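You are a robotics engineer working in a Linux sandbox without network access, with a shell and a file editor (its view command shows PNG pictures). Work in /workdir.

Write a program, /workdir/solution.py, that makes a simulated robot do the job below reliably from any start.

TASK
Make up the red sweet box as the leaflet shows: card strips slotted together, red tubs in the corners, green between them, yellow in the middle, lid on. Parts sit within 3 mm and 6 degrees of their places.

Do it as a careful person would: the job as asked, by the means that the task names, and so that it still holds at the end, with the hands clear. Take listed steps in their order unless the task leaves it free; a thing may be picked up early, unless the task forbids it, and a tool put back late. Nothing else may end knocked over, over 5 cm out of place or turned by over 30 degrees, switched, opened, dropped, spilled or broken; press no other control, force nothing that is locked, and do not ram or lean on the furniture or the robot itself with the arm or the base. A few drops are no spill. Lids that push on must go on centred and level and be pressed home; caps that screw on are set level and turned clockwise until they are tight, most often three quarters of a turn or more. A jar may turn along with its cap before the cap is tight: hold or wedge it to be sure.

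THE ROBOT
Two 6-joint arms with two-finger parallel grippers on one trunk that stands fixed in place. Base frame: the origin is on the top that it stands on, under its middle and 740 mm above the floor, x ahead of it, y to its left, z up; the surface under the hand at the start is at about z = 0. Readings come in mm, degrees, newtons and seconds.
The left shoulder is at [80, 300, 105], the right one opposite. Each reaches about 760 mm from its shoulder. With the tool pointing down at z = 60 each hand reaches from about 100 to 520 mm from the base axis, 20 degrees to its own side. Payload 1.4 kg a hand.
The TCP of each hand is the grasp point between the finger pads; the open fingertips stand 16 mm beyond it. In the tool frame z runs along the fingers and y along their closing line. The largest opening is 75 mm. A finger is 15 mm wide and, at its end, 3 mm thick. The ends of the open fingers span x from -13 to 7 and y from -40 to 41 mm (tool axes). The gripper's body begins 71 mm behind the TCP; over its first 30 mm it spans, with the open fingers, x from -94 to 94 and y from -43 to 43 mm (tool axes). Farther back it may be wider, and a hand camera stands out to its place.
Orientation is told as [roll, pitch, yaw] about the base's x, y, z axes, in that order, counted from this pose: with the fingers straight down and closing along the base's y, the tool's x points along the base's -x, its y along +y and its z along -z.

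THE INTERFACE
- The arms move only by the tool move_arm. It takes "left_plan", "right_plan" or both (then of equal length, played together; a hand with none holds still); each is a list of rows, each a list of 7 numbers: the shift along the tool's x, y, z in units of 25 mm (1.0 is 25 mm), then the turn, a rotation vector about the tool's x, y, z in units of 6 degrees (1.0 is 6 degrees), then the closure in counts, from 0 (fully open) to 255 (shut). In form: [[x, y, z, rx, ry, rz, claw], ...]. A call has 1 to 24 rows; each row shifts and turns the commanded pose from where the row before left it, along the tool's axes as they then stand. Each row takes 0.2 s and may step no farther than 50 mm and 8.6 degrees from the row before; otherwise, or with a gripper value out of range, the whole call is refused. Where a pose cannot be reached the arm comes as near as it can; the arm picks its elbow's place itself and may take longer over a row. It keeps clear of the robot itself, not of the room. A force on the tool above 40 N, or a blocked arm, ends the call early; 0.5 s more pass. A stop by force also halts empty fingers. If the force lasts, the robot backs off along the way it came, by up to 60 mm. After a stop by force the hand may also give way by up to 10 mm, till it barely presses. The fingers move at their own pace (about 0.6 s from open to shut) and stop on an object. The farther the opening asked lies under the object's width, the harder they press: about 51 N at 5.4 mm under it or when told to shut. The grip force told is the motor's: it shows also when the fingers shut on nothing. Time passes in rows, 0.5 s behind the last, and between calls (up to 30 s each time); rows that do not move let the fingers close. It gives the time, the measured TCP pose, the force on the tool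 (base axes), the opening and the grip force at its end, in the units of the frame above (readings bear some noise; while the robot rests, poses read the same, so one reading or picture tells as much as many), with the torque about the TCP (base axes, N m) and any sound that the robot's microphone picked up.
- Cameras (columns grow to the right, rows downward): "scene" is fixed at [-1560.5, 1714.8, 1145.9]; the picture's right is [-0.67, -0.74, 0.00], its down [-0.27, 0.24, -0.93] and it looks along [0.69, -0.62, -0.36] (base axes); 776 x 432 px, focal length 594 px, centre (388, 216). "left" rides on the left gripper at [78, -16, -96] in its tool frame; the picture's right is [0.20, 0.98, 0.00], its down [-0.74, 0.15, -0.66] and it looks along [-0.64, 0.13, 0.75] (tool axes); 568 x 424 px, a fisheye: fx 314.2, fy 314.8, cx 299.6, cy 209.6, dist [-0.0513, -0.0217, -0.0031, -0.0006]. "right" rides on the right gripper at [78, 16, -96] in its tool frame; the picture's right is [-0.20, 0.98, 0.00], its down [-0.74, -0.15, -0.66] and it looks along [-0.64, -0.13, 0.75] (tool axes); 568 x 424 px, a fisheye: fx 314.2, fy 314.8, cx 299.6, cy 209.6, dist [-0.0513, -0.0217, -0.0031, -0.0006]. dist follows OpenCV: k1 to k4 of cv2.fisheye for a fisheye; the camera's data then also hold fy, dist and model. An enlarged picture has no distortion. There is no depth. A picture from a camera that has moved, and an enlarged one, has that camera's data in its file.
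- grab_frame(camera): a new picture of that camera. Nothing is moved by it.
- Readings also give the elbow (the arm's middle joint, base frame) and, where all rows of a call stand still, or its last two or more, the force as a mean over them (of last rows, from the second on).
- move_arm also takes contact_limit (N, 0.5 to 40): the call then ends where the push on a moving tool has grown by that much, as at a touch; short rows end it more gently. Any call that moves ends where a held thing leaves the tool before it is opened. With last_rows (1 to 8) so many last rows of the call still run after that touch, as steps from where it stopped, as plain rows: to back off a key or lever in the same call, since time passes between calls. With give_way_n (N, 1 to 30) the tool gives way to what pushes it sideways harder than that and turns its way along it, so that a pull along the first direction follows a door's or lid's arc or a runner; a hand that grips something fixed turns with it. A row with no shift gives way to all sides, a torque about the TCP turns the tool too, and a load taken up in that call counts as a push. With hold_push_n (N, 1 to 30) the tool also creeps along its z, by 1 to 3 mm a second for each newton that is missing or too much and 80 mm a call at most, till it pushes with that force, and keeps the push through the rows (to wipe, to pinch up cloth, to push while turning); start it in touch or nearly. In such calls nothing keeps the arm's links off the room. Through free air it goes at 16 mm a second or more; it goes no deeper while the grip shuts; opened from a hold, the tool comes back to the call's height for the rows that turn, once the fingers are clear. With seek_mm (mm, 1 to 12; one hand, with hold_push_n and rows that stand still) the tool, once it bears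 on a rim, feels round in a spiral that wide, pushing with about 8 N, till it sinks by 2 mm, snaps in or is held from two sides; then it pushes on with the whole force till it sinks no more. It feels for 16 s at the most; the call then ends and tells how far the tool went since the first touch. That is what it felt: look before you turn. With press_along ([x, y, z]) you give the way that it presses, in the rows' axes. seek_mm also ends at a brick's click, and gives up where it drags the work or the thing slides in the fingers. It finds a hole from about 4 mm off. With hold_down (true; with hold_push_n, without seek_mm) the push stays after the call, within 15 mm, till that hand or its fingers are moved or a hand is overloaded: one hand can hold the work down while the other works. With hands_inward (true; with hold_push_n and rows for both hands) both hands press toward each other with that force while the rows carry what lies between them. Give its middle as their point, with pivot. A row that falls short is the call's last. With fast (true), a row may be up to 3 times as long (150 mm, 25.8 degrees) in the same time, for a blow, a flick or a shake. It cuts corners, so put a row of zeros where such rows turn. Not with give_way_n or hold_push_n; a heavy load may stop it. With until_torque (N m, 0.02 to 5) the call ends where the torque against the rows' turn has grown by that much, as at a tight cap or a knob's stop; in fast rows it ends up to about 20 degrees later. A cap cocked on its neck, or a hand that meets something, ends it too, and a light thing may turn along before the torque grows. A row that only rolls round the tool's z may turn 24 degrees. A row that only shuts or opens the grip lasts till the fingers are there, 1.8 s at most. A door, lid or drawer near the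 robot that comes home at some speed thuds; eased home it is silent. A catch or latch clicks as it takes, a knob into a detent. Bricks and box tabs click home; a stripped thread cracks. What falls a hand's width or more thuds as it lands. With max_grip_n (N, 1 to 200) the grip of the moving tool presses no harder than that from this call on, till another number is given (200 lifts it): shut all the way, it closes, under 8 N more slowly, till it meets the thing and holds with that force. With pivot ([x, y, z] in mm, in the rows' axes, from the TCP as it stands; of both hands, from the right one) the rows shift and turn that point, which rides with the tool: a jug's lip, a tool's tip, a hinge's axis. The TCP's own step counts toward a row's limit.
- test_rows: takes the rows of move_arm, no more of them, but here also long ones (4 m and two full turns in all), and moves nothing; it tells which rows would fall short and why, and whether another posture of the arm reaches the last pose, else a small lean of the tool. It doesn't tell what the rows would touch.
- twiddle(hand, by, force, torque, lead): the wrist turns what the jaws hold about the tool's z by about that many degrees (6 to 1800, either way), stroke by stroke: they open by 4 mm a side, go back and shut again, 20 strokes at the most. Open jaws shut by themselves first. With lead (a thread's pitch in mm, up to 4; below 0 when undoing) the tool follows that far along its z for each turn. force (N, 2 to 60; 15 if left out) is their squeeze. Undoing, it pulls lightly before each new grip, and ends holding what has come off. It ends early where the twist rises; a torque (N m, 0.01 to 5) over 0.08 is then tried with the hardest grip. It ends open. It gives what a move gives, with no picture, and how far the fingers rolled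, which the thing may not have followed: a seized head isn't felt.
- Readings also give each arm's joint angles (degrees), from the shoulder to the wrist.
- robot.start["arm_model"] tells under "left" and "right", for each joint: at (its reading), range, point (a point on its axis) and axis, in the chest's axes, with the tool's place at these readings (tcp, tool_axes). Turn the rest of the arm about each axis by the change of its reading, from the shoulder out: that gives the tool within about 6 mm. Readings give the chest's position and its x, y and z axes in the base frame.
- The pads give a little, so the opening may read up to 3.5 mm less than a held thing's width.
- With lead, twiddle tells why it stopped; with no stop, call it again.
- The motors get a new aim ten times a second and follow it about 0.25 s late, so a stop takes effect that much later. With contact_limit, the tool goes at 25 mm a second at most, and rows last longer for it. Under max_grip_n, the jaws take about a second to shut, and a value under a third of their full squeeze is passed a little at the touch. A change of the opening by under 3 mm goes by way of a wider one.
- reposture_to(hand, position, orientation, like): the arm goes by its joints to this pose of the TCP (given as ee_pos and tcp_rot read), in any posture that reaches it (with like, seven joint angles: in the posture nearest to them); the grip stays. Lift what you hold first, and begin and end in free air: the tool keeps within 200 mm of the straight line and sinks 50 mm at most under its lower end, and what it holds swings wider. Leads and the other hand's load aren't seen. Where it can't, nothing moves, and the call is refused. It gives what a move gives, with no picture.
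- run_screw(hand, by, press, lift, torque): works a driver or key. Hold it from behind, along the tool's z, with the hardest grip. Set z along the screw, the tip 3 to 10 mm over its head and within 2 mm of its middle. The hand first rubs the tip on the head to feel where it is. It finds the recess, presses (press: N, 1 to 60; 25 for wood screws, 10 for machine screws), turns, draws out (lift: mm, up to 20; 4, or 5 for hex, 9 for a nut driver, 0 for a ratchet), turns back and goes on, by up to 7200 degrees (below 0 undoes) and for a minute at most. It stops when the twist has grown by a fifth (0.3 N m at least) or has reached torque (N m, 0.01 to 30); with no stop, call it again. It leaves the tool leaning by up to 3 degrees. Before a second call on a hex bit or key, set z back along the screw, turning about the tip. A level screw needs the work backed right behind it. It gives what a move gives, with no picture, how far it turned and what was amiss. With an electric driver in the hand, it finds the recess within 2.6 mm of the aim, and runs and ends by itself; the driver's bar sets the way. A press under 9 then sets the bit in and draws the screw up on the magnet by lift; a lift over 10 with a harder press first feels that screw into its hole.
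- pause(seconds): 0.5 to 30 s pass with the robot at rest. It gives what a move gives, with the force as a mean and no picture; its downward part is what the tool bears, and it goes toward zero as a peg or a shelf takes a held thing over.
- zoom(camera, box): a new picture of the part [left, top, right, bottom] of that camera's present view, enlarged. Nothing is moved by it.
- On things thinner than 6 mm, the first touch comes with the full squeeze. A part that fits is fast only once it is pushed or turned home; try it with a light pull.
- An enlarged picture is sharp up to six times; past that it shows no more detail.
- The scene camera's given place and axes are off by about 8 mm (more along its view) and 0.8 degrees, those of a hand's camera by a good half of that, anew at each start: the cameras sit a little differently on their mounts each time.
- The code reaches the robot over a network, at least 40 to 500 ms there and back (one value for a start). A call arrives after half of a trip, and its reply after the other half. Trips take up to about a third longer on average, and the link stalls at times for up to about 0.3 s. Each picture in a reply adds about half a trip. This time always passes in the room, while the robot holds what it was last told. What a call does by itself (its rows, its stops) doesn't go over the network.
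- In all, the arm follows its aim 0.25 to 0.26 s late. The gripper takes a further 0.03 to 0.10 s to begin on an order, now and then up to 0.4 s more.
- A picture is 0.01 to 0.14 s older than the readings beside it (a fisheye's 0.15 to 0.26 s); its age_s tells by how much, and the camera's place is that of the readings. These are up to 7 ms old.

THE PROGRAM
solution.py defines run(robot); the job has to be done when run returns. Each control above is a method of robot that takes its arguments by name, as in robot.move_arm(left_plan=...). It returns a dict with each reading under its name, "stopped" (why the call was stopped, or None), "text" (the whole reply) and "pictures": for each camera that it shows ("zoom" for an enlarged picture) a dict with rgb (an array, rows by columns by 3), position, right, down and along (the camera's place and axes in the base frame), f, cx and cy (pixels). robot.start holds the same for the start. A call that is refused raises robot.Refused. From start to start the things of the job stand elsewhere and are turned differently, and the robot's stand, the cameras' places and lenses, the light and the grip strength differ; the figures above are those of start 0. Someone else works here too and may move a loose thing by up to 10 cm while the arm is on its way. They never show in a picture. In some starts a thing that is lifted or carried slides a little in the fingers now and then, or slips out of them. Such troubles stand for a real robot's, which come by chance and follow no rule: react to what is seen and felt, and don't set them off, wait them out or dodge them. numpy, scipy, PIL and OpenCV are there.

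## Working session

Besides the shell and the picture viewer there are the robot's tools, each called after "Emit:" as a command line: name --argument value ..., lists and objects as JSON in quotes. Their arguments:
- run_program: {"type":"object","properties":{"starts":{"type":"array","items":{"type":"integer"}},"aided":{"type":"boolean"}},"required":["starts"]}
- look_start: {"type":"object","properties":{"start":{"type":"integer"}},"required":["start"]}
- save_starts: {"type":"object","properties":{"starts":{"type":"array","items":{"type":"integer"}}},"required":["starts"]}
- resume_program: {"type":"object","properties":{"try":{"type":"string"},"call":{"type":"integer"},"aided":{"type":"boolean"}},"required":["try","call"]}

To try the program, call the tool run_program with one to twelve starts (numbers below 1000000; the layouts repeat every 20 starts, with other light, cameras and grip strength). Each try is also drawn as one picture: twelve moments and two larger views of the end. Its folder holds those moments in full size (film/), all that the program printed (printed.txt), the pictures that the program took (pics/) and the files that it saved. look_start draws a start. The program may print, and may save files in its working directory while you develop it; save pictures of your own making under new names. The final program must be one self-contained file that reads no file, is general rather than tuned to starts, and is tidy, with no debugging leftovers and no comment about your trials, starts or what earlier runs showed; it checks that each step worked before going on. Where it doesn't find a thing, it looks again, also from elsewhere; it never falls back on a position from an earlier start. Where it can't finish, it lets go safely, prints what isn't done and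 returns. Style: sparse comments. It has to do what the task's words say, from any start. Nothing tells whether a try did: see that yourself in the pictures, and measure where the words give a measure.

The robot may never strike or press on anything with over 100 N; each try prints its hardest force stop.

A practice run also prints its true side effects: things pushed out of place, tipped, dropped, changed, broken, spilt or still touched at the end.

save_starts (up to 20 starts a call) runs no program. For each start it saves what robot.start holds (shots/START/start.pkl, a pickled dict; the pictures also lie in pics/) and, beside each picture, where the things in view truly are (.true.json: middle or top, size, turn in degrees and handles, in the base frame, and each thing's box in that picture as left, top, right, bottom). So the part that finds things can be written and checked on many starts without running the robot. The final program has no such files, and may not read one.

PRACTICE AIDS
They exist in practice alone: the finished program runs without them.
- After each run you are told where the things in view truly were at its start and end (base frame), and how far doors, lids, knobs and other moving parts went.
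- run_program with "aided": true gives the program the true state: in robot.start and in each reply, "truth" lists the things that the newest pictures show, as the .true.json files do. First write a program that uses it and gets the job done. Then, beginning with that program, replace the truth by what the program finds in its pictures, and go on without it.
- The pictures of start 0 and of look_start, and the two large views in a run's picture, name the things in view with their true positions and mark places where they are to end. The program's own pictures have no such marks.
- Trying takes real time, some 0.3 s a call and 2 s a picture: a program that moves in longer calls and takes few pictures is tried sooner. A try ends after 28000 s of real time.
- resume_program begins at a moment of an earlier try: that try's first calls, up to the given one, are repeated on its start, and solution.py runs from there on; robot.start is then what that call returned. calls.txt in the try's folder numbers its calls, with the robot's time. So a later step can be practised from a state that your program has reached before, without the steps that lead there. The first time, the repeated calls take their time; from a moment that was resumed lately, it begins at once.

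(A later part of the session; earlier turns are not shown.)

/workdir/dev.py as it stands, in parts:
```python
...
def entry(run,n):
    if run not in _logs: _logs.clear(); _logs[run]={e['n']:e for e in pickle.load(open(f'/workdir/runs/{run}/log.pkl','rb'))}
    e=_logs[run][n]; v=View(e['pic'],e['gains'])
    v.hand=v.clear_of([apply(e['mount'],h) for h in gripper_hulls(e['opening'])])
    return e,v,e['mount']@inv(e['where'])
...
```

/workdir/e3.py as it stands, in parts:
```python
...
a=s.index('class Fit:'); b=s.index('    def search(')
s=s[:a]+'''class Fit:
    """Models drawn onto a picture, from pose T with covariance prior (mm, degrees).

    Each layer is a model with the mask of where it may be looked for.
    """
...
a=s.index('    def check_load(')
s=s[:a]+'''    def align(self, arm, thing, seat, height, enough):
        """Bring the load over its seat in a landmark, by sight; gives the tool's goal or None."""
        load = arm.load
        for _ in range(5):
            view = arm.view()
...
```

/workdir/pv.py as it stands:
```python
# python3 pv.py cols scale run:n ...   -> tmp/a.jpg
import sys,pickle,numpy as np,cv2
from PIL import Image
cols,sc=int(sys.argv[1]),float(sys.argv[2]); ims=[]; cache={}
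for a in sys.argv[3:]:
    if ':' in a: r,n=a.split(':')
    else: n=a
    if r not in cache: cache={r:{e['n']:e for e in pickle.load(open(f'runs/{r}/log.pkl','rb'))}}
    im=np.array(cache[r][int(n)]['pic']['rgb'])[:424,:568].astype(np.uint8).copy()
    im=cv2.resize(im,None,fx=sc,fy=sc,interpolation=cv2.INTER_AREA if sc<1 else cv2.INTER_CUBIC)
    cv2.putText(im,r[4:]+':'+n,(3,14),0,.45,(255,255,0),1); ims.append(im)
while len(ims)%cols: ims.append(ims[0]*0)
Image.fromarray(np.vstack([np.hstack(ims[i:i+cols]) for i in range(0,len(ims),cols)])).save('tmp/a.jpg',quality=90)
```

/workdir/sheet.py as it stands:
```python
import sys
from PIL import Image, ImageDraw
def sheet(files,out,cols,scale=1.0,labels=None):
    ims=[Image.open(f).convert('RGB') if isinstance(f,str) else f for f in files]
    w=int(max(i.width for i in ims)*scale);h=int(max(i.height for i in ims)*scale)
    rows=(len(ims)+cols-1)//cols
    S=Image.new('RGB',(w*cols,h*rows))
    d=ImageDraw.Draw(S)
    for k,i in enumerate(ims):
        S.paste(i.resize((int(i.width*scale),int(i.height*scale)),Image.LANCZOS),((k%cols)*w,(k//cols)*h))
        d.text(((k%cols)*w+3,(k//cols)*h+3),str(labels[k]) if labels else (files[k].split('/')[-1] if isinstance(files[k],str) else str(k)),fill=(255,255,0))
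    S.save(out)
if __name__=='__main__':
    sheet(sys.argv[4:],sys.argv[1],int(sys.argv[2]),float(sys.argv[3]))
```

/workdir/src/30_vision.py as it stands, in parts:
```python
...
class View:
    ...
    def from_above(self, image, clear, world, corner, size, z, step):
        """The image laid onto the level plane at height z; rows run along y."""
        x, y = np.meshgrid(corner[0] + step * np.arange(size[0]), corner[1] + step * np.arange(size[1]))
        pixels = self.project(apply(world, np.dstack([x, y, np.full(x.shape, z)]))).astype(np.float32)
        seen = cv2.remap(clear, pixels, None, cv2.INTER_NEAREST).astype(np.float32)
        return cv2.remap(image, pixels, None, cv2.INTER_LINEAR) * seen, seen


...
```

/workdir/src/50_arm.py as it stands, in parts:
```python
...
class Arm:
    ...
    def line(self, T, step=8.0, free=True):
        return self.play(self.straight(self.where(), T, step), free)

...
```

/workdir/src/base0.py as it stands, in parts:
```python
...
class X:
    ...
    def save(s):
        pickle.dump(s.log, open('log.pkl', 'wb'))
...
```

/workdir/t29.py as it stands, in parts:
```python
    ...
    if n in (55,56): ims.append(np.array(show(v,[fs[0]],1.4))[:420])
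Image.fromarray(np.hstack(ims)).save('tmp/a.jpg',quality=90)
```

View /workdir/runs/016_start8/film.png

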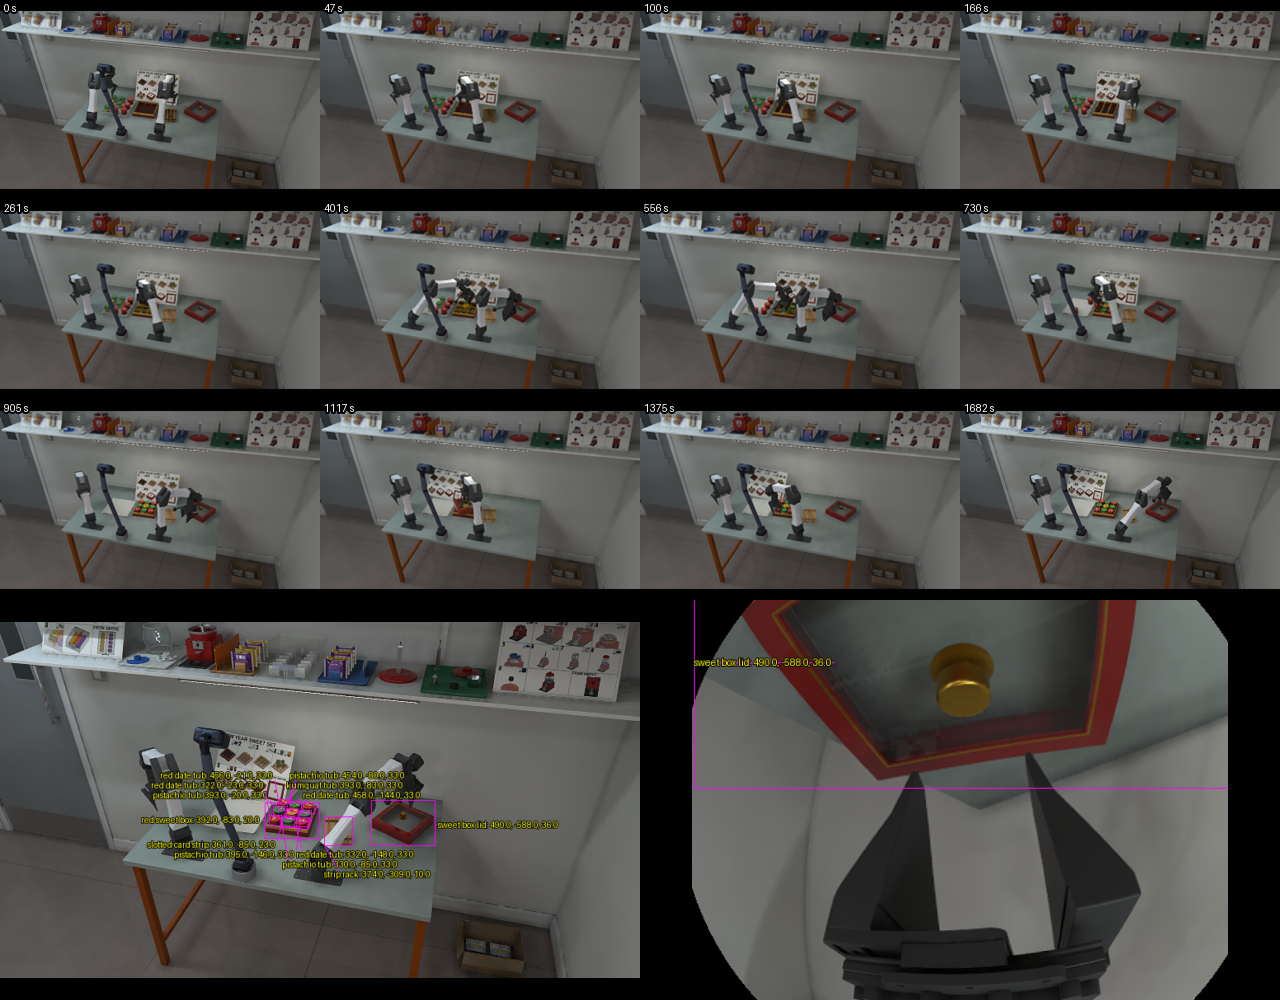

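```bash
cd /workdir; ls shots/*/ | head -30; python3 -c "
import json,glob
for s in range(20):
  out={}
  for f in sorted(glob.glob(f'shots/{s}/pics/*.true.json')):
    d=json.load(open(f))
    for t in (d if isinstance(d,list) else d.get('things',d)):
        if 'tub' not in t['name'] and 'card' not in t['name']: out[t['name']]=(t['centre'],t['yaw'],t['size'])
  if out: print(s,{k.split()[-1]:(v[0][:2],v[1]) for k,v in out.items()})
"; cat runs/016_start8/calls.txt | sed -n '646,700p' | cut -c1-200 | head -30; sed -n '/TAKE lid/,$p' runs/016_start8/trace.txt | head -50
```

```text
shots/0/:
pics
start.pkl

shots/1/:
pics
start.pkl

shots/10/:
pics
start.pkl

shots/11/:
pics
start.pkl

shots/12/:
pics
start.pkl

shots/13/:
pics
start.pkl

shots/14/:
pics
start.pkl

shots/15/:
pics
3 {'box': ([395.0, -85.0], -87.0), 'lid': ([438.0, -533.0], -73.0), 'rack': ([401.0, -313.0], -90.0)}
4 {'box': ([347.0, 2.0], -94.0), 'lid': ([378.0, -410.0], -108.0)}
5 {'box': ([262.0, -104.0], -90.0), 'lid': ([280.0, -510.0], -90.0), 'rack': ([248.0, -309.0], -99.0)}
6 {'box': ([297.0, -51.0], -87.0), 'lid': ([425.0, -523.0], -96.0)}
13 {'box': ([253.0, -154.0], -88.0), 'lid': ([296.0, -585.0], -95.0), 'rack': ([281.0, -346.0], -92.0)}
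14 {'box': ([220.0, -140.0], -89.0), 'lid': ([340.0, -604.0], -60.0), 'leaflet': ([519.0, -146.0], -91.0)}
19 {'box': ([218.0, -55.0], -93.0), 'lid': ([316.0, -495.0], -112.0), 'rack': ([237.0, -264.0], -96.0)}
646 919.2 s grab_frame
647 925.0 s move_arm
648 925.8 s move_arm
649 926.9 s pause
650 927.1 s grab_frame
651 930.5 s move_arm
652 931.6 s pause
653 933.1 s move_arm
654 933.3 s grab_frame
655 935.0 s move_arm
656 936.1 s move_arm
657 937.1 s move_arm
658 939.0 s move_arm
659 939.2 s grab_frame
660 940.4 s move_arm
661 941.4 s move_arm
662 942.5 s move_arm
663 943.6 s move_arm
664 944.6 s move_arm
665 944.7 s grab_frame
666 945.9 s move_arm
667 947.0 s move_arm
668 948.0 s move_arm
669 949.1 s move_arm
670 950.3 s move_arm
671 951.4 s move_arm
672 951.5 s grab_frame
673 953.7 s move_arm
674 956.7 s move_arm
675 961.8 s move_arm
[650 p127] TAKE lid right at [ 469.9 -570.2    4.8] tool [-28.3  19.9  -0.3]
[653 p127] grip 50 -> 49.8 0.1 moved [-0.2  0.2 -0.   0.   0.  -0. ]
[654 p128] lid 1.00/119 [ 472.7 -570.7    2.4] change [ 2.8  1.  -2.4  0.2  0.1  0.8]
[657 p128] settle 13.7 -> 1.5 in 3
[659 p129] lid 0.99/121 [ 472.4 -571.2    3.4] change [-0.1 -0.7  1.1 -0.1 -0.3 -0.1]
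[664 p129] settle 2.3 -> 0.5 in 5
[665 p130] lid 1.00/122 [ 470.9 -572.1    2.8] change [-0.9 -1.4 -0.7  0.1  0.1 -0.1]
[671 p130] settle 1.6 -> 1.8 in 6
[672 p131] lid 1.00/122 [ 471.8 -571.1    2.8] change [ 0.3  1.2  0.  -0.1  0.   0.1]
[673 p131] grip 0 -> 27.0 35.3 moved [-0.6 -0.9 -1.7  0.  -0.1  0.1]
[677 p132] load lid 1.00/125 [-0.3  0.1 -1.5  0.   0.6 -2.3] 
[677 p132] sight r box 0.98/123 surprise 22 [380.6 -77.9   2.5] change [-1.6  4.   0.3  0.3  0.1  0.3]
[681 p133] sight r box 0.85/143 surprise 2 [380.5 -76.5   3. ] change [-0.1  1.8 -0.1  0.2 -0.   0.4]
[684 p134] load lid 1.00/120 [-2.2 -0.9 -0.8 -0.7 -1.  -6.4] SLID
[684 p134] sight r box 0.82/180 surprise 11 [380.7 -75.6   2.9] change [ 0.7  2.6 -0.1  0.4 -0.1 -0.1]
[688 p135] sight r box NOT FOUND
[691 p136] sight r box 0.86/171 surprise 9 [380.9 -80.2   2.1] change [ 0.3 -5.4  0.3 -0.3  0.  -0.8]
[694 p137] load lid 1.00/117 [ 4.2  0.8 -0.   0.8 -4.3 -0.5] SLID
[694 p137] sight r box NOT FOUND
[698 p138] sight r box 0.70/154 surprise 0 [381.5 -80.2   2.2] change [0.5 0.  0.2 0.  0.  0.1]
[701 p139] load lid 0.99/115 [ 0.1  0.8 -4.3  0.7 -0.1  0. ] SLID
[701 p139] sight r box NOT FOUND
[705 p140] sight r box 0.67/143 surprise 0 [381.9 -80.6   2.1] change [ 0.6 -0.5  0.1 -0.  -0.  -0.1]
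[708 p141] load lid 1.00/116 [-0.  0. -0. -0.  0. -0.] 
[708 p141] sight r box 0.67/148 surprise 7 [381.9 -80.5   2.2] change [-1.  -0.6  0.2 -0.1  0.3  0.1]
[713 p141] settle 4.5 -> 0.7 in 5
[714 p141] push z 134.9 miss [ 0.   1.  -1.1] [ 0.2  0.2 -0. ] F [ 4.7  3.2 -0.1] lag [ 0.1 -0.9  0.6 -0.6  0.5  0.3]
[715 p141] push z 127.9 miss [ 0.7  0.3 -1.7] [-0.1  0.2  0.1] F [ 4.9  4.2 -0.1] lag [-0.2 -0.8  0.4 -0.3 -0.4 -0.4]
[716 p142] load lid 1.00/116 [-0.  0. -0. -0. -0. -0.] 
[716 p142] sight r box NOT FOUND
[720 p143] sight r box 0.70/149 surprise 1 [381.7 -79.5   2.2] change [ 0.   1.2  0.3  0.1 -0.1  0.1]
[720 p143] TROUBLE the lid does not go into its place
[728 p143] settle 22.7 -> 25.6 in 6
[729 p143] push z 93.7 miss [ 4.5 -2.4  8.8] [ 0.2 -1.8 -0.1] F [-9.4  5.9 -7.1] lag [ 0.  -0.8  2.7  0.2  0.3  0. ]
[730 p143] RELEASE lid tool [-18.4  17.2  -0.2] load in box [  77.9 -498.4   24.4   -0.5   -2. ]
[731 p143] grip 50 -> 50.2 0.1 moved [-14.5  -3.1 -10.1   1.   -3.7  -0.2]
[735 p144] lid NOT FOUND
[738 p145] lid NOT FOUND
[741 p146] lid NOT FOUND
[744 p147] lid NOT FOUND
[747 p148] lid NOT FOUND
[750 p149] lid NOT FOUND
[753 p150] lid 0.78/134 [ 483.2 -578.6    1. ] change [  80.5 -504.3  -21.    -0.2   -0.2  -28. ]
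[753 p150] TAKE lid right at [ 483.2 -578.6    1. ] tool [-25.5  20.2  -0.2]
[756 p150] grip 50 -> 50.2 0.0 moved [-0.  -0.1  0.   0.   0.   0.1]
[757 p151] lid 1.00/120 [ 484.  -580.3    3.7] change [ 1.5 -1.1  2.7  0.1  0.4  0.1]
[759 p151] settle 12.2 -> 1.2 in 2
[761 p152] lid 1.00/120 [ 482.5 -579.3    4.2] change [-1.8  0.2  0.5 -0.2 -0.3  0.2]
[765 p152] settle 2.3 -> 0.7 in 4
[766 p153] lid 1.00/122 [ 481.8 -578.9    3.9] change [-0.8  0.  -0.4  0.   0.1 -0.1]
```

Emit:
save_starts --starts '[0,1,2,7,8,9,10,11,12,15,16,17,18]'

```text
shots/0: start.pkl, 
shots/1: start.pkl, 
shots/2: start.pkl, 
shots/7: start.pkl, 
shots/8: start.pkl, 
shots/9: start.pkl, 
shots/10: start.pkl, 
shots/11: start.pkl, 
shots/12: start.pkl, 
shots/15: start.pkl, 
shots/16: start.pkl, 
shots/17: start.pkl, 
shots/18: start.pkl, 
```

```bash
cd /workdir; ls shots/0/pics shots/14/pics; cat > t32.py <<'E'
from dev import *
import sys
# top-down picture of the table from hand pictures
ims=[]
for run,ns in [a.split(':') for a in sys.argv[1:]]:
    acc=np.zeros((400,300,3)); cnt=np.zeros((400,300))
    for n in ns.split(','):
        e,v,w=entry(run,int(n))
        ch=[v.from_above(np.ascontiguousarray(v.rgb[...,k]),v.hand,w,(0,-800),(300,400),0,3.0) for k in range(3)]
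        s=ch[0][1]*(cnt==0); acc+=np.dstack([c[0] for c in ch])*s[...,None]; cnt+=s
    im=np.clip(acc,0,255).astype(np.uint8).transpose(1,0,2)[::-1,::-1].copy()
    b=e['places']['box'][:2,3]
    for dx in (0,104,150,200,250):
        r=int(299-(b[0]+dx)/3); cv2.line(im,(0,r),(399,r),(0,255,255),1); cv2.putText(im,str(dx),(2,r-2),0,.35,(255,255,0),1)
    cv2.putText(im,f'{run} {b.round()}',(2,290),0,.4,(255,255,0),1)
    ims.append(im)
while len(ims)%3: ims.append(ims[0]*0)
Image.fromarray(np.vstack([np.hstack(ims[i:i+3]) for i in range(0,len(ims),3)])).save('tmp/a.jpg',quality=90)
E
python3 t32.py 016_start8:10,7,6 016_start7:10,7,6 016_start9:10,7,6 016_start10:10,7,6 014_start3:10,7,6 014_start19:10,7,6
```

```text
shots/0/pics:
000_left.json
000_left.png
000_right.json
000_right.png
000_scene.json
000_scene.png

shots/14/pics:
000_left.json
000_left.png
000_left.true.json
000_right.json
000_right.png
000_right.true.json
000_scene.json
000_scene.png
000_scene.true.json
```

View /workdir/tmp/a.jpg

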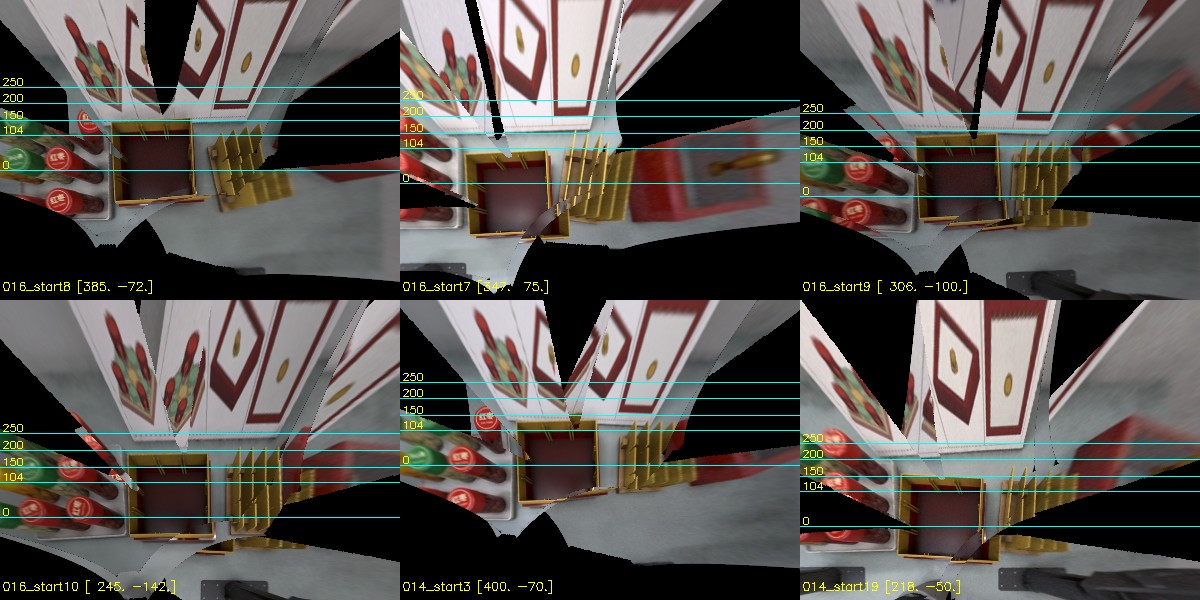

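```bash
cd /workdir; grep "sight.*box\|TAKE\|TROUBLE\|offsets" runs/016_start9/trace.txt | cut -c1-150 | sed 's/sight //; s/  */ /g' | head -75; python3 pv.py 2 1 016_start7:129 131
```

```text
[ 9 p3 ] l box 0.85/371 surprise 3 [304.1 -99.9 4.3] change [ 319.9 -126.7 15.5 -5.1 -2.6 4.3]
[ 12 p4 ] l box 0.92/455 surprise 3 [ 305.8 -100.3 6.2] change [ 2.4 -3.7 0.7 -0.7 -0.3 0.3]
[ 15 p5 ] l box 0.87/413 surprise 2 [306. -99.9 6.5] change [ 0.8 -0.5 -0.2 -0.1 -0.1 0.6]
[ 18 p6 ] l box 0.87/437 surprise 3 [ 305. -100.3 5.1] change [-1.7 -1.8 0.2 -0.6 0.5 0. ]
[ 24 p7 ] r box 0.83/395 surprise 1 [331.4 -98.3 4.1] change [ 14.3 -10.3 -2.5 -1.8 2. -1. ]
[ 27 p8 ] r box 0.87/410 surprise 0 [333. -98.6 3.8] change [ 0.4 0.3 -0.2 -0.1 0.2 -0.1]
[ 30 p9 ] r box 0.91/480 surprise 2 [334.4 -97.2 3.3] change [ 0.1 -0.7 0.5 0.2 0.3 0. ]
[ 33 p10 ] r box 0.88/422 surprise 4 [331.8 -94.5 4.1] change [ 1.7 0.7 0.1 0.3 0.2 -0.4]
[ 39 p12 ] TAKE strip right at [ 329.3 -250.5 42. ] tool [-2.7 -0. 0. ]
[ 53 p17 ] r box 0.85/385 surprise 1 [332.1 -97.3 4.1] change [-0.1 0.6 -0.3 -0. -0.1 0.1]
[ 61 p19 ] r box 0.85/383 surprise 9 [333.1 -97.8 3.9] change [-0.6 0.2 0.2 0. 0.1 0.1]
[ 73 p20 ] r box 0.91/514 surprise 4 [331.7 -96.5 4.2] change [ 0.8 1.4 0.3 0.2 -0.3 0.1]
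[ 73 p20 ] TAKE strip right at [ 326.5 -280.1 42. ] tool [-2.4 -0. 0. ]
[ 89 p25 ] r box 0.88/404 surprise 2 [331.3 -96. 4.1] change [-0.8 0.4 0.1 -0.1 -0.1 0.1]
[ 94 p27 ] r box 0.87/399 surprise 6 [332. -96.6 4. ] change [-0.4 -0.1 0.3 -0. 0.1 0.1]
[105 p28 ] r box 0.87/543 surprise 1 [331.4 -96.9 4. ] change [-0.6 0.1 -0. 0. -0.1 0.1]
[105 p28 ] TAKE strip right at [ 323.9 -341.7 42. ] tool [-3. -0. 0.]
[120 p33 ] r box 0.83/449 surprise 3 [333. -98.5 3.4] change [ 1.3 -0.8 -0.4 -0.1 -0.1 -0.2]
[124 p35 ] r box 0.80/436 surprise 16 [333. -98.8 3.3] change [-0.8 0.6 -0. 0.1 0.1 0.1]
[132 p37 ] r box 0.79/432 surprise 2 [333.1 -98.8 3.3] change [-0.1 0.3 0.1 0. -0. 0. ]
[149 p38 ] r box 0.85/567 surprise 1 [333.8 -99.8 3.1] change [ 0.7 -1.4 0. -0.1 0. -0.3]
[149 p38 ] TAKE strip right at [ 324.7 -313.9 42. ] tool [-3.6 -0. 0. ]
[167 p43 ] r box 0.83/424 surprise 3 [333.6 -99.9 3.2] change [ 0.3 0.9 -0. -0. -0.3 0.2]
[175 p45 ] r box 0.85/429 surprise 2 [333.4 -99.8 3.2] change [-0.2 0.1 0. 0. -0. -0.1]
[188 p46 ] r box 0.86/594 surprise 1 [ 333.6 -100.4 3.2] change [ 0.4 -0.9 0. 0. -0. -0. ]
[196 p48 ] TAKE yellow tub left at [301.3 249.2 59.8] tool [-0. 20. -0.]
[217 p52 ] l box 0.85/353 surprise 3 [ 298.7 -101.9 4.3] change [-29.5 -0.5 0.6 -0.4 -0.1 2. ]
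[221 p53 ] l box 0.89/348 surprise 0 [ 299.4 -102. 4.2] change [ 0.9 0.4 0.1 -0.1 -0. -0. ]
[224 p54 ] l box 0.91/393 surprise 2 [ 293.8 -105.1 3.6] change [ 0.2 -0.3 0.7 -0.1 -0.1 0.1]
[229 p55 ] l box 0.87/400 surprise 1 [ 293.7 -105.3 3.6] change [ 0.3 0.3 0. 0. -0.1 0. ]
[232 p56 ] l box 0.94/460 surprise 1 [ 293.7 -105.1 3.5] change [-0.4 0.5 -0.3 0. 0.1 -0. ]
[232 p56 ] TAKE green tub left at [297.6 164.1 59.5] tool [-33. 30. 0.]
[251 p60 ] l box 0.90/250 surprise 5 [ 290.3 -106.1 3. ] change [-1.2 0.3 0.9 0.1 0.1 0.1]
[258 p61 ] l box 0.94/246 surprise 3 [ 290.5 -105.9 2.9] change [-0.5 -0.1 -0.2 -0. 0.1 0. ]
[265 p62 ] l box 0.89/236 surprise 10 [ 286.8 -108.1 2.2] change [-0.4 -0.1 -0.5 -0. 0.1 -0.1]
[275 p63 ] l box 0.87/201 surprise 22 [ 290.1 -107.6 2.5] change [ 1.6 0.6 1. -0.1 -0. 0.1]
[282 p64 ] l box 0.91/182 surprise 14 [ 290. -107.1 2.5] change [-0.4 0.1 -0.7 0. 0.1 0. ]
[289 p65 ] l box 0.89/188 surprise 4 [ 288.5 -107.8 2.3] change [-0.3 -0.1 -0.3 0. 0. -0. ]
[298 p66 ] l box 0.89/227 surprise 1 [ 287.9 -108.1 2.3] change [ 0.1 0.4 -0.2 0. -0. 0.1]
[298 p66 ] TAKE green tub left at [382.9 151.7 59.8] tool [-33. 20. 0.]
[312 p70 ] l box 0.97/270 surprise 5 [ 281. -113. 0.9] change [ 0.8 -1.9 0.3 -0. -0.2 -0.1]
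[322 p71 ] l box 0.94/251 surprise 1 [ 281.2 -112.8 1. ] change [-0.1 0. 0. 0. -0.1 -0. ]
[328 p72 ] l box 0.97/256 surprise 15 [ 280.9 -113.6 0.9] change [-0.6 0.4 -1. 0.1 0.1 0. ]
[328 p72 ] TAKE green tub left at [378.5 233. 60.9] tool [-0. 10. 0.]
[343 p76 ] l box 0.89/518 surprise 10 [ 275.8 -117.9 0.5] change [ 0.4 -2.5 1.6 -0.3 -0.3 -0.3]
[350 p77 ] l box 0.90/455 surprise 11 [ 274.5 -118. 0.3] change [-0.9 -0.2 -0.5 0. 0.2 0.1]
[357 p78 ] l box 0.91/498 surprise 2 [ 274.9 -117.7 0.4] change [-0.1 0. -0.2 0. 0. -0.1]
[364 p79 ] l box 0.91/506 surprise 2 [ 274.8 -117.8 0.4] change [ 0. -0.1 0.2 -0. -0. -0. ]
[371 p80 ] l box 0.90/443 surprise 4 [ 274.8 -117.8 0.4] change [ 0.1 0.3 -0.1 0.1 -0. 0. ]
[379 p81 ] l box 0.86/401 surprise 17 [ 273.2 -119.3 0. ] change [ 1.8 0.7 0.5 -0. -0. 0.3]
[387 p82 ] l box 0.92/512 surprise 6 [ 272.7 -119.4 -0.1] change [ 0.1 0.4 -0.8 -0. 0.1 0. ]
[387 p82 ] TAKE green tub left at [214.3 249.3 61. ] tool [33. 10. 0.]
[399 p85 ] l box 0.90/337 surprise 3 [ 273.1 -119. -0. ] change [-1.3 -0. 0. -0. -0. -0.3]
[406 p86 ] l box 0.87/257 surprise 1 [ 273. -118.9 0. ] change [-0.1 0.3 -0.2 0. 0. 0.1]
[413 p87 ] l box 0.88/262 surprise 1 [ 273. -118.9 0. ] change [-0.1 0.1 -0.1 -0. 0. 0. ]
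[420 p88 ] l box 0.87/257 surprise 2 [ 273. -118.9 0. ] change [-0.2 0. 0. 0. -0. -0.1]
[427 p89 ] l box 0.86/249 surprise 5 [ 273.1 -118.8 0. ] change [ 0.4 0.2 -0.1 0. -0. 0.1]
[432 p90 ] l box 0.89/315 surprise 1 [ 273.4 -118.5 0.1] change [ 0.1 0.3 -0.2 0. 0. 0. ]
[432 p90 ] TAKE red tub left at [204.3 77.2 61.2] tool [-57. 20. 0.]
[448 p94 ] l box 0.90/258 surprise 3 [ 272.2 -119.6 -0.1] change [-0.9 -1.5 0.2 -0.1 0. -0. ]
[455 p95 ] l box 0.93/260 surprise 4 [ 272.2 -119.5 -0. ] change [ 0.9 0.4 0.1 -0.1 0. 0.1]
[462 p96 ] l box 0.91/260 surprise 12 [ 272.2 -119.5 -0. ] change [ 0.4 0.5 -0.4 -0. 0. 0.1]
[470 p97 ] l box 0.84/167 surprise 1 [ 272.6 -119.5 -0. ] change [ 0.1 -0.5 0.1 -0. 0.1 -0.1]
[477 p98 ] l box 0.84/162 surprise 5 [ 272.6 -119.3 0. ] change [ 0.2 0.4 0.1 0. -0. 0.1]
[481 p99 ] l box 0.92/242 surprise 3 [ 272.6 -119.3 -0. ] change [-0.2 0.2 -0.6 -0. 0.1 -0. ]
[481 p99 ] TAKE red tub right at [278.4 63.6 61.6] tool [57. 10. 0.]
[488 p100] TROUBLE the red tub is not where it was
[494 p101] TAKE red tub right at [275.2 61.3 61.5] tool [57. 10. 0.]
[501 p102] TROUBLE the red tub is not where it was
[507 p103] TAKE red tub right at [275.5 61. 61.6] tool [57. 10. 0.]
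[514 p104] TROUBLE the red tub is not where it was
[520 p105] TAKE red tub right at [275.3 61. 61.8] tool [57. 10. 0.]
[527 p106] TROUBLE the red tub is not where it was
[533 p107] TAKE red tub right at [275.7 61. 61.5] tool [57. 10. 0.]
[540 p108] TROUBLE the red tub is not where it was
```

View /workdir/tmp/a.jpg

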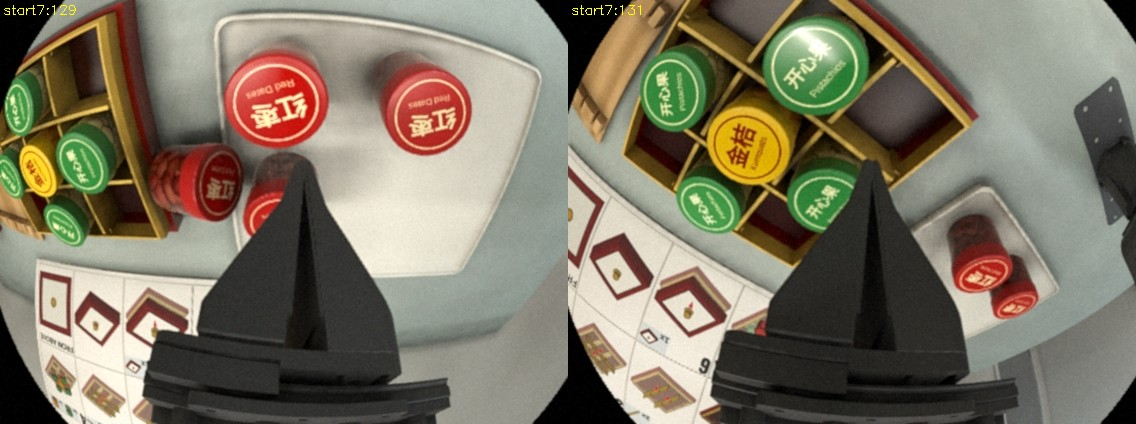

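```bash
cd /workdir; grep -h "CHECK strip" runs/01[46]*/trace.txt | sed 's/.*CHECK strip//; s/  */ /g' | tr '\n' ';'; echo; sed -n '1,400p' runs/016_start7/trace.txt | awk '/TAKE strip/{n++} n==3' | grep -v "sight" | cut -c1-140 | sed 's/  */ /g' | head -60
```

```text
 1.00/55 [-0.2 -0. 0.1 0. -0. 0. ]; 1.00/80 [-0.3 -0. 0.2 0. -0. 0. ]; 1.00/91 [ 0.1 0. -0.3 -0. 0.1 0. ]; 0.98/58 [-0.1 -0. 0.3 -0. -0. -0. ]; 0.96/51 [-0. -0. 0.6 0. -0.1 0. ]; 0.99/79 [-0.3 -0. 0.2 0. -0.4 0. ]; 0.99/90 [-0.2 0. 0.4 -0. -0.4 -0. ]; 0.98/57 [ 0. -0. 0.6 -0. -0.3 0. ]; 1.00/58 [-0. 0. 0.3 0. 0.2 0. ]; 1.00/80 [-0. -0. -0. 0. 0.2 0. ]; 0.99/90 [-0.2 0. 0.3 -0. -0.2 -0. ]; 1.00/64 [ 0. -0. -0.1 -0. -0.1 0. ]; 1.00/61 [-0. 0. 0.1 0. 0.1 0. ]; 1.00/80 [ 0. 0. -0.1 0. -0.3 0. ]; 1.00/91 [-0.2 0. -0.1 -0. 0. -0. ]; 1.00/65 [ 0. -0. 0.4 -0. -0. 0. ]; 0.98/55 [ 0. -0. 0.1 0. -0.1 0. ]; 1.00/80 [-0.2 -0. -0.1 0. 0.2 0. ]; 1.00/91 [ 0.2 0. -0.4 -0. -0. 0. ]; 1.00/62 [ 0. -0. 0.3 -0. -0.2 0. ]; 0.96/55 [ 0. -0. 0.4 0. -0. 0. ]; 0.99/79 [-0.2 -0. -0. 0. -0. 0. ]; 1.00/91 [-0.1 0. -0.2 -0. -0.3 -0. ]; 0.98/62 [-0.1 -0. 0.5 -0. -0.1 -0. ];
[207 p55 ] TAKE strip right at [ 325.3 -177.4 42. ] tool [-6.1 -0. 0. ]
[210 p55 ] grip 24 -> 24.2 0.1 moved [ 0.3 -0.1 0.1 0. -0. -0. ]
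[214 p56 ] settle 12.2 -> 0.9 in 3
[217 p57 ] grip 0 -> 2.3 53.0 moved [-0. 0.5 0.4 -0.1 0. -0.1]
[218 p58 ] gripped 0.87/143 [ 0.7 0.1 0. 0.3 -0. 0. ] [-1.5 0.1 0.8]
[224 p60 ] load strip 0.88/143 [ 0.6 0. 0.2 -0. -2.1 0. ] 
[230 p60 ] settle 4.2 -> 1.0 in 6
[232 p62 ] load strip 0.90/146 [0.2 0. 0.1 0. 0.1 0. ] 
[232 p62 ] settle 0.3 -> 0.3 in 0
[233 p62 ] push z 73.6 miss [-1.7 -0.6 -1.2] [-0.2 0.4 -0.2] F [3.9 8.6 1.1] lag [-0.1 -0.7 0.3 -0.5 -0.5 -0.1]
[234 p62 ] push z 64.6 miss [-0. -1.1 6.9] [ 0.4 -0.3 0. ] F [2.5 5.9 4.3] lag [-0.3 0.3 0.6 -0.8 -0.1 -0. ]
[242 p65 ] load strip 0.85/137 [ 3.9 0. 0.5 0. 0.6 -0. ] SLID
[246 p65 ] settle 2.7 -> 0.4 in 4
[248 p67 ] load strip 0.86/141 [ 1.7 0. -0.2 -0. -1.1 0. ] 
[249 p67 ] settle 2.6 -> 0.6 in 1
[251 p69 ] load strip 0.90/148 [-8.2 -0.1 -2.7 -0. 3.4 -0.1] SLID
[254 p69 ] settle 10.7 -> 0.4 in 3
[256 p71 ] load strip 0.92/150 [ 2.2 -0. 1.8 -0. -1.8 0. ] 
[261 p71 ] settle 4.1 -> 0.4 in 5
[263 p73 ] load strip 0.91/149 [ 0.2 0. 0.1 -0. -0.6 0. ] 
[263 p73 ] settle 0.7 -> 0.7 in 0
[264 p73 ] push z 74.2 miss [-1. -0.4 1.5] [0.1 0.1 0. ] F [0.2 0.2 1.8] lag [ 0.2 0.7 0.4 -0.6 0.4 0.3]
[265 p73 ] push z 65.2 miss [-0.4 -1.4 5.6] [-0.2 0.1 0.1] F [2.6 4.2 5.6] lag [-0.2 0.8 1.1 -1.5 -0.5 -0.4]
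[273 p76 ] load strip 0.88/143 [ 1.6 0. 0.1 0. 0.7 -0. ] 
[278 p76 ] settle 2.4 -> 0.8 in 5
[279 p76 ] push z 74.1 miss [-0.2 -0.3 -1.3] [ 0.2 0.1 -0.1] F [5.2 9.1 2.2] lag [ 0.2 -0.2 0.2 -0.2 0.4 0.2]
[280 p76 ] push z 65.1 miss [ 0.4 -0.9 7.1] [0.2 0.1 0. ] F [4.3 7.5 6.6] lag [-0.1 0.7 1.5 -1.7 -0.7 0. ]
[288 p79 ] load strip 0.90/145 [-2.6 0. 0.8 0. -0.2 0. ] SLID
[293 p79 ] settle 4.5 -> 0.5 in 5
[295 p81 ] load strip 0.90/147 [ 1. -0. -0.5 -0. -1. 0. ] 
[297 p81 ] settle 2.1 -> 0.6 in 2
[298 p81 ] push z 73.8 miss [-2. -1.6 -2.5] [-0. 0.3 0.1] F [2.3 4.1 2.1] lag [ 0.1 0.2 -0.4 -0.1 0.5 0.2]
[299 p81 ] push z 64.8 miss [-0.3 -2. 4.7] [-0.2 0.3 0.3] F [1.4 4.2 5.8] lag [-0.2 0.7 1.1 -1.6 -0.5 -0.5]
[307 p84 ] load strip 0.90/147 [ 0.4 0. -0.1 -0. 0.2 0. ] 
[313 p84 ] settle 2.0 -> 0.6 in 6
[314 p84 ] push z 73.9 miss [0.5 0.8 2.1] [ 0.2 -0.2 -0. ] F [0.4 0.7 2. ] lag [-0. 0.2 0.7 -0.6 0.5 0. ]
[315 p84 ] push z 64.9 miss [ 0.4 1.2 -2.8] [ 0.2 -0.4 -0. ] F [1.3 2.4 2. ] lag [-0. 0.7 -0.1 0.4 -0.4 0. ]
[316 p84 ] push z 50.9 miss [0.7 1. 1. ] [ 0.3 -0.5 -0. ] F [0.2 1.2 1.7] lag [ 0. 0.8 0.3 -0.1 -0. 0. ]
[317 p84 ] push z 40.9 miss [0.8 1.3 3.3] [ 0.2 -0.3 -0. ] F [-1. -0.2 1.1] lag [ 0. 0.7 1.1 -0.8 -0. 0.3]
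[318 p84 ] push z 33.9 miss [0.4 1.9 8. ] [ 0.3 -0.6 -0. ] F [3.1 5.8 7.8] lag [-0. 1.1 1.5 -1.3 0. 0.1]
[319 p84 ] RELEASE strip tool [95.1 -1.5 -0.7] load in box [-31.6 1.3 41.5 0.2 -0.6]
[320 p84 ] grip 20 -> 20.3 0.0 moved [-0.5 0.2 -0. -0. -0.1 -0. ]
[324 p85 ] CHECK strip 1.00/91 [-0.2 0. -0.1 -0. 0. -0. ]
```

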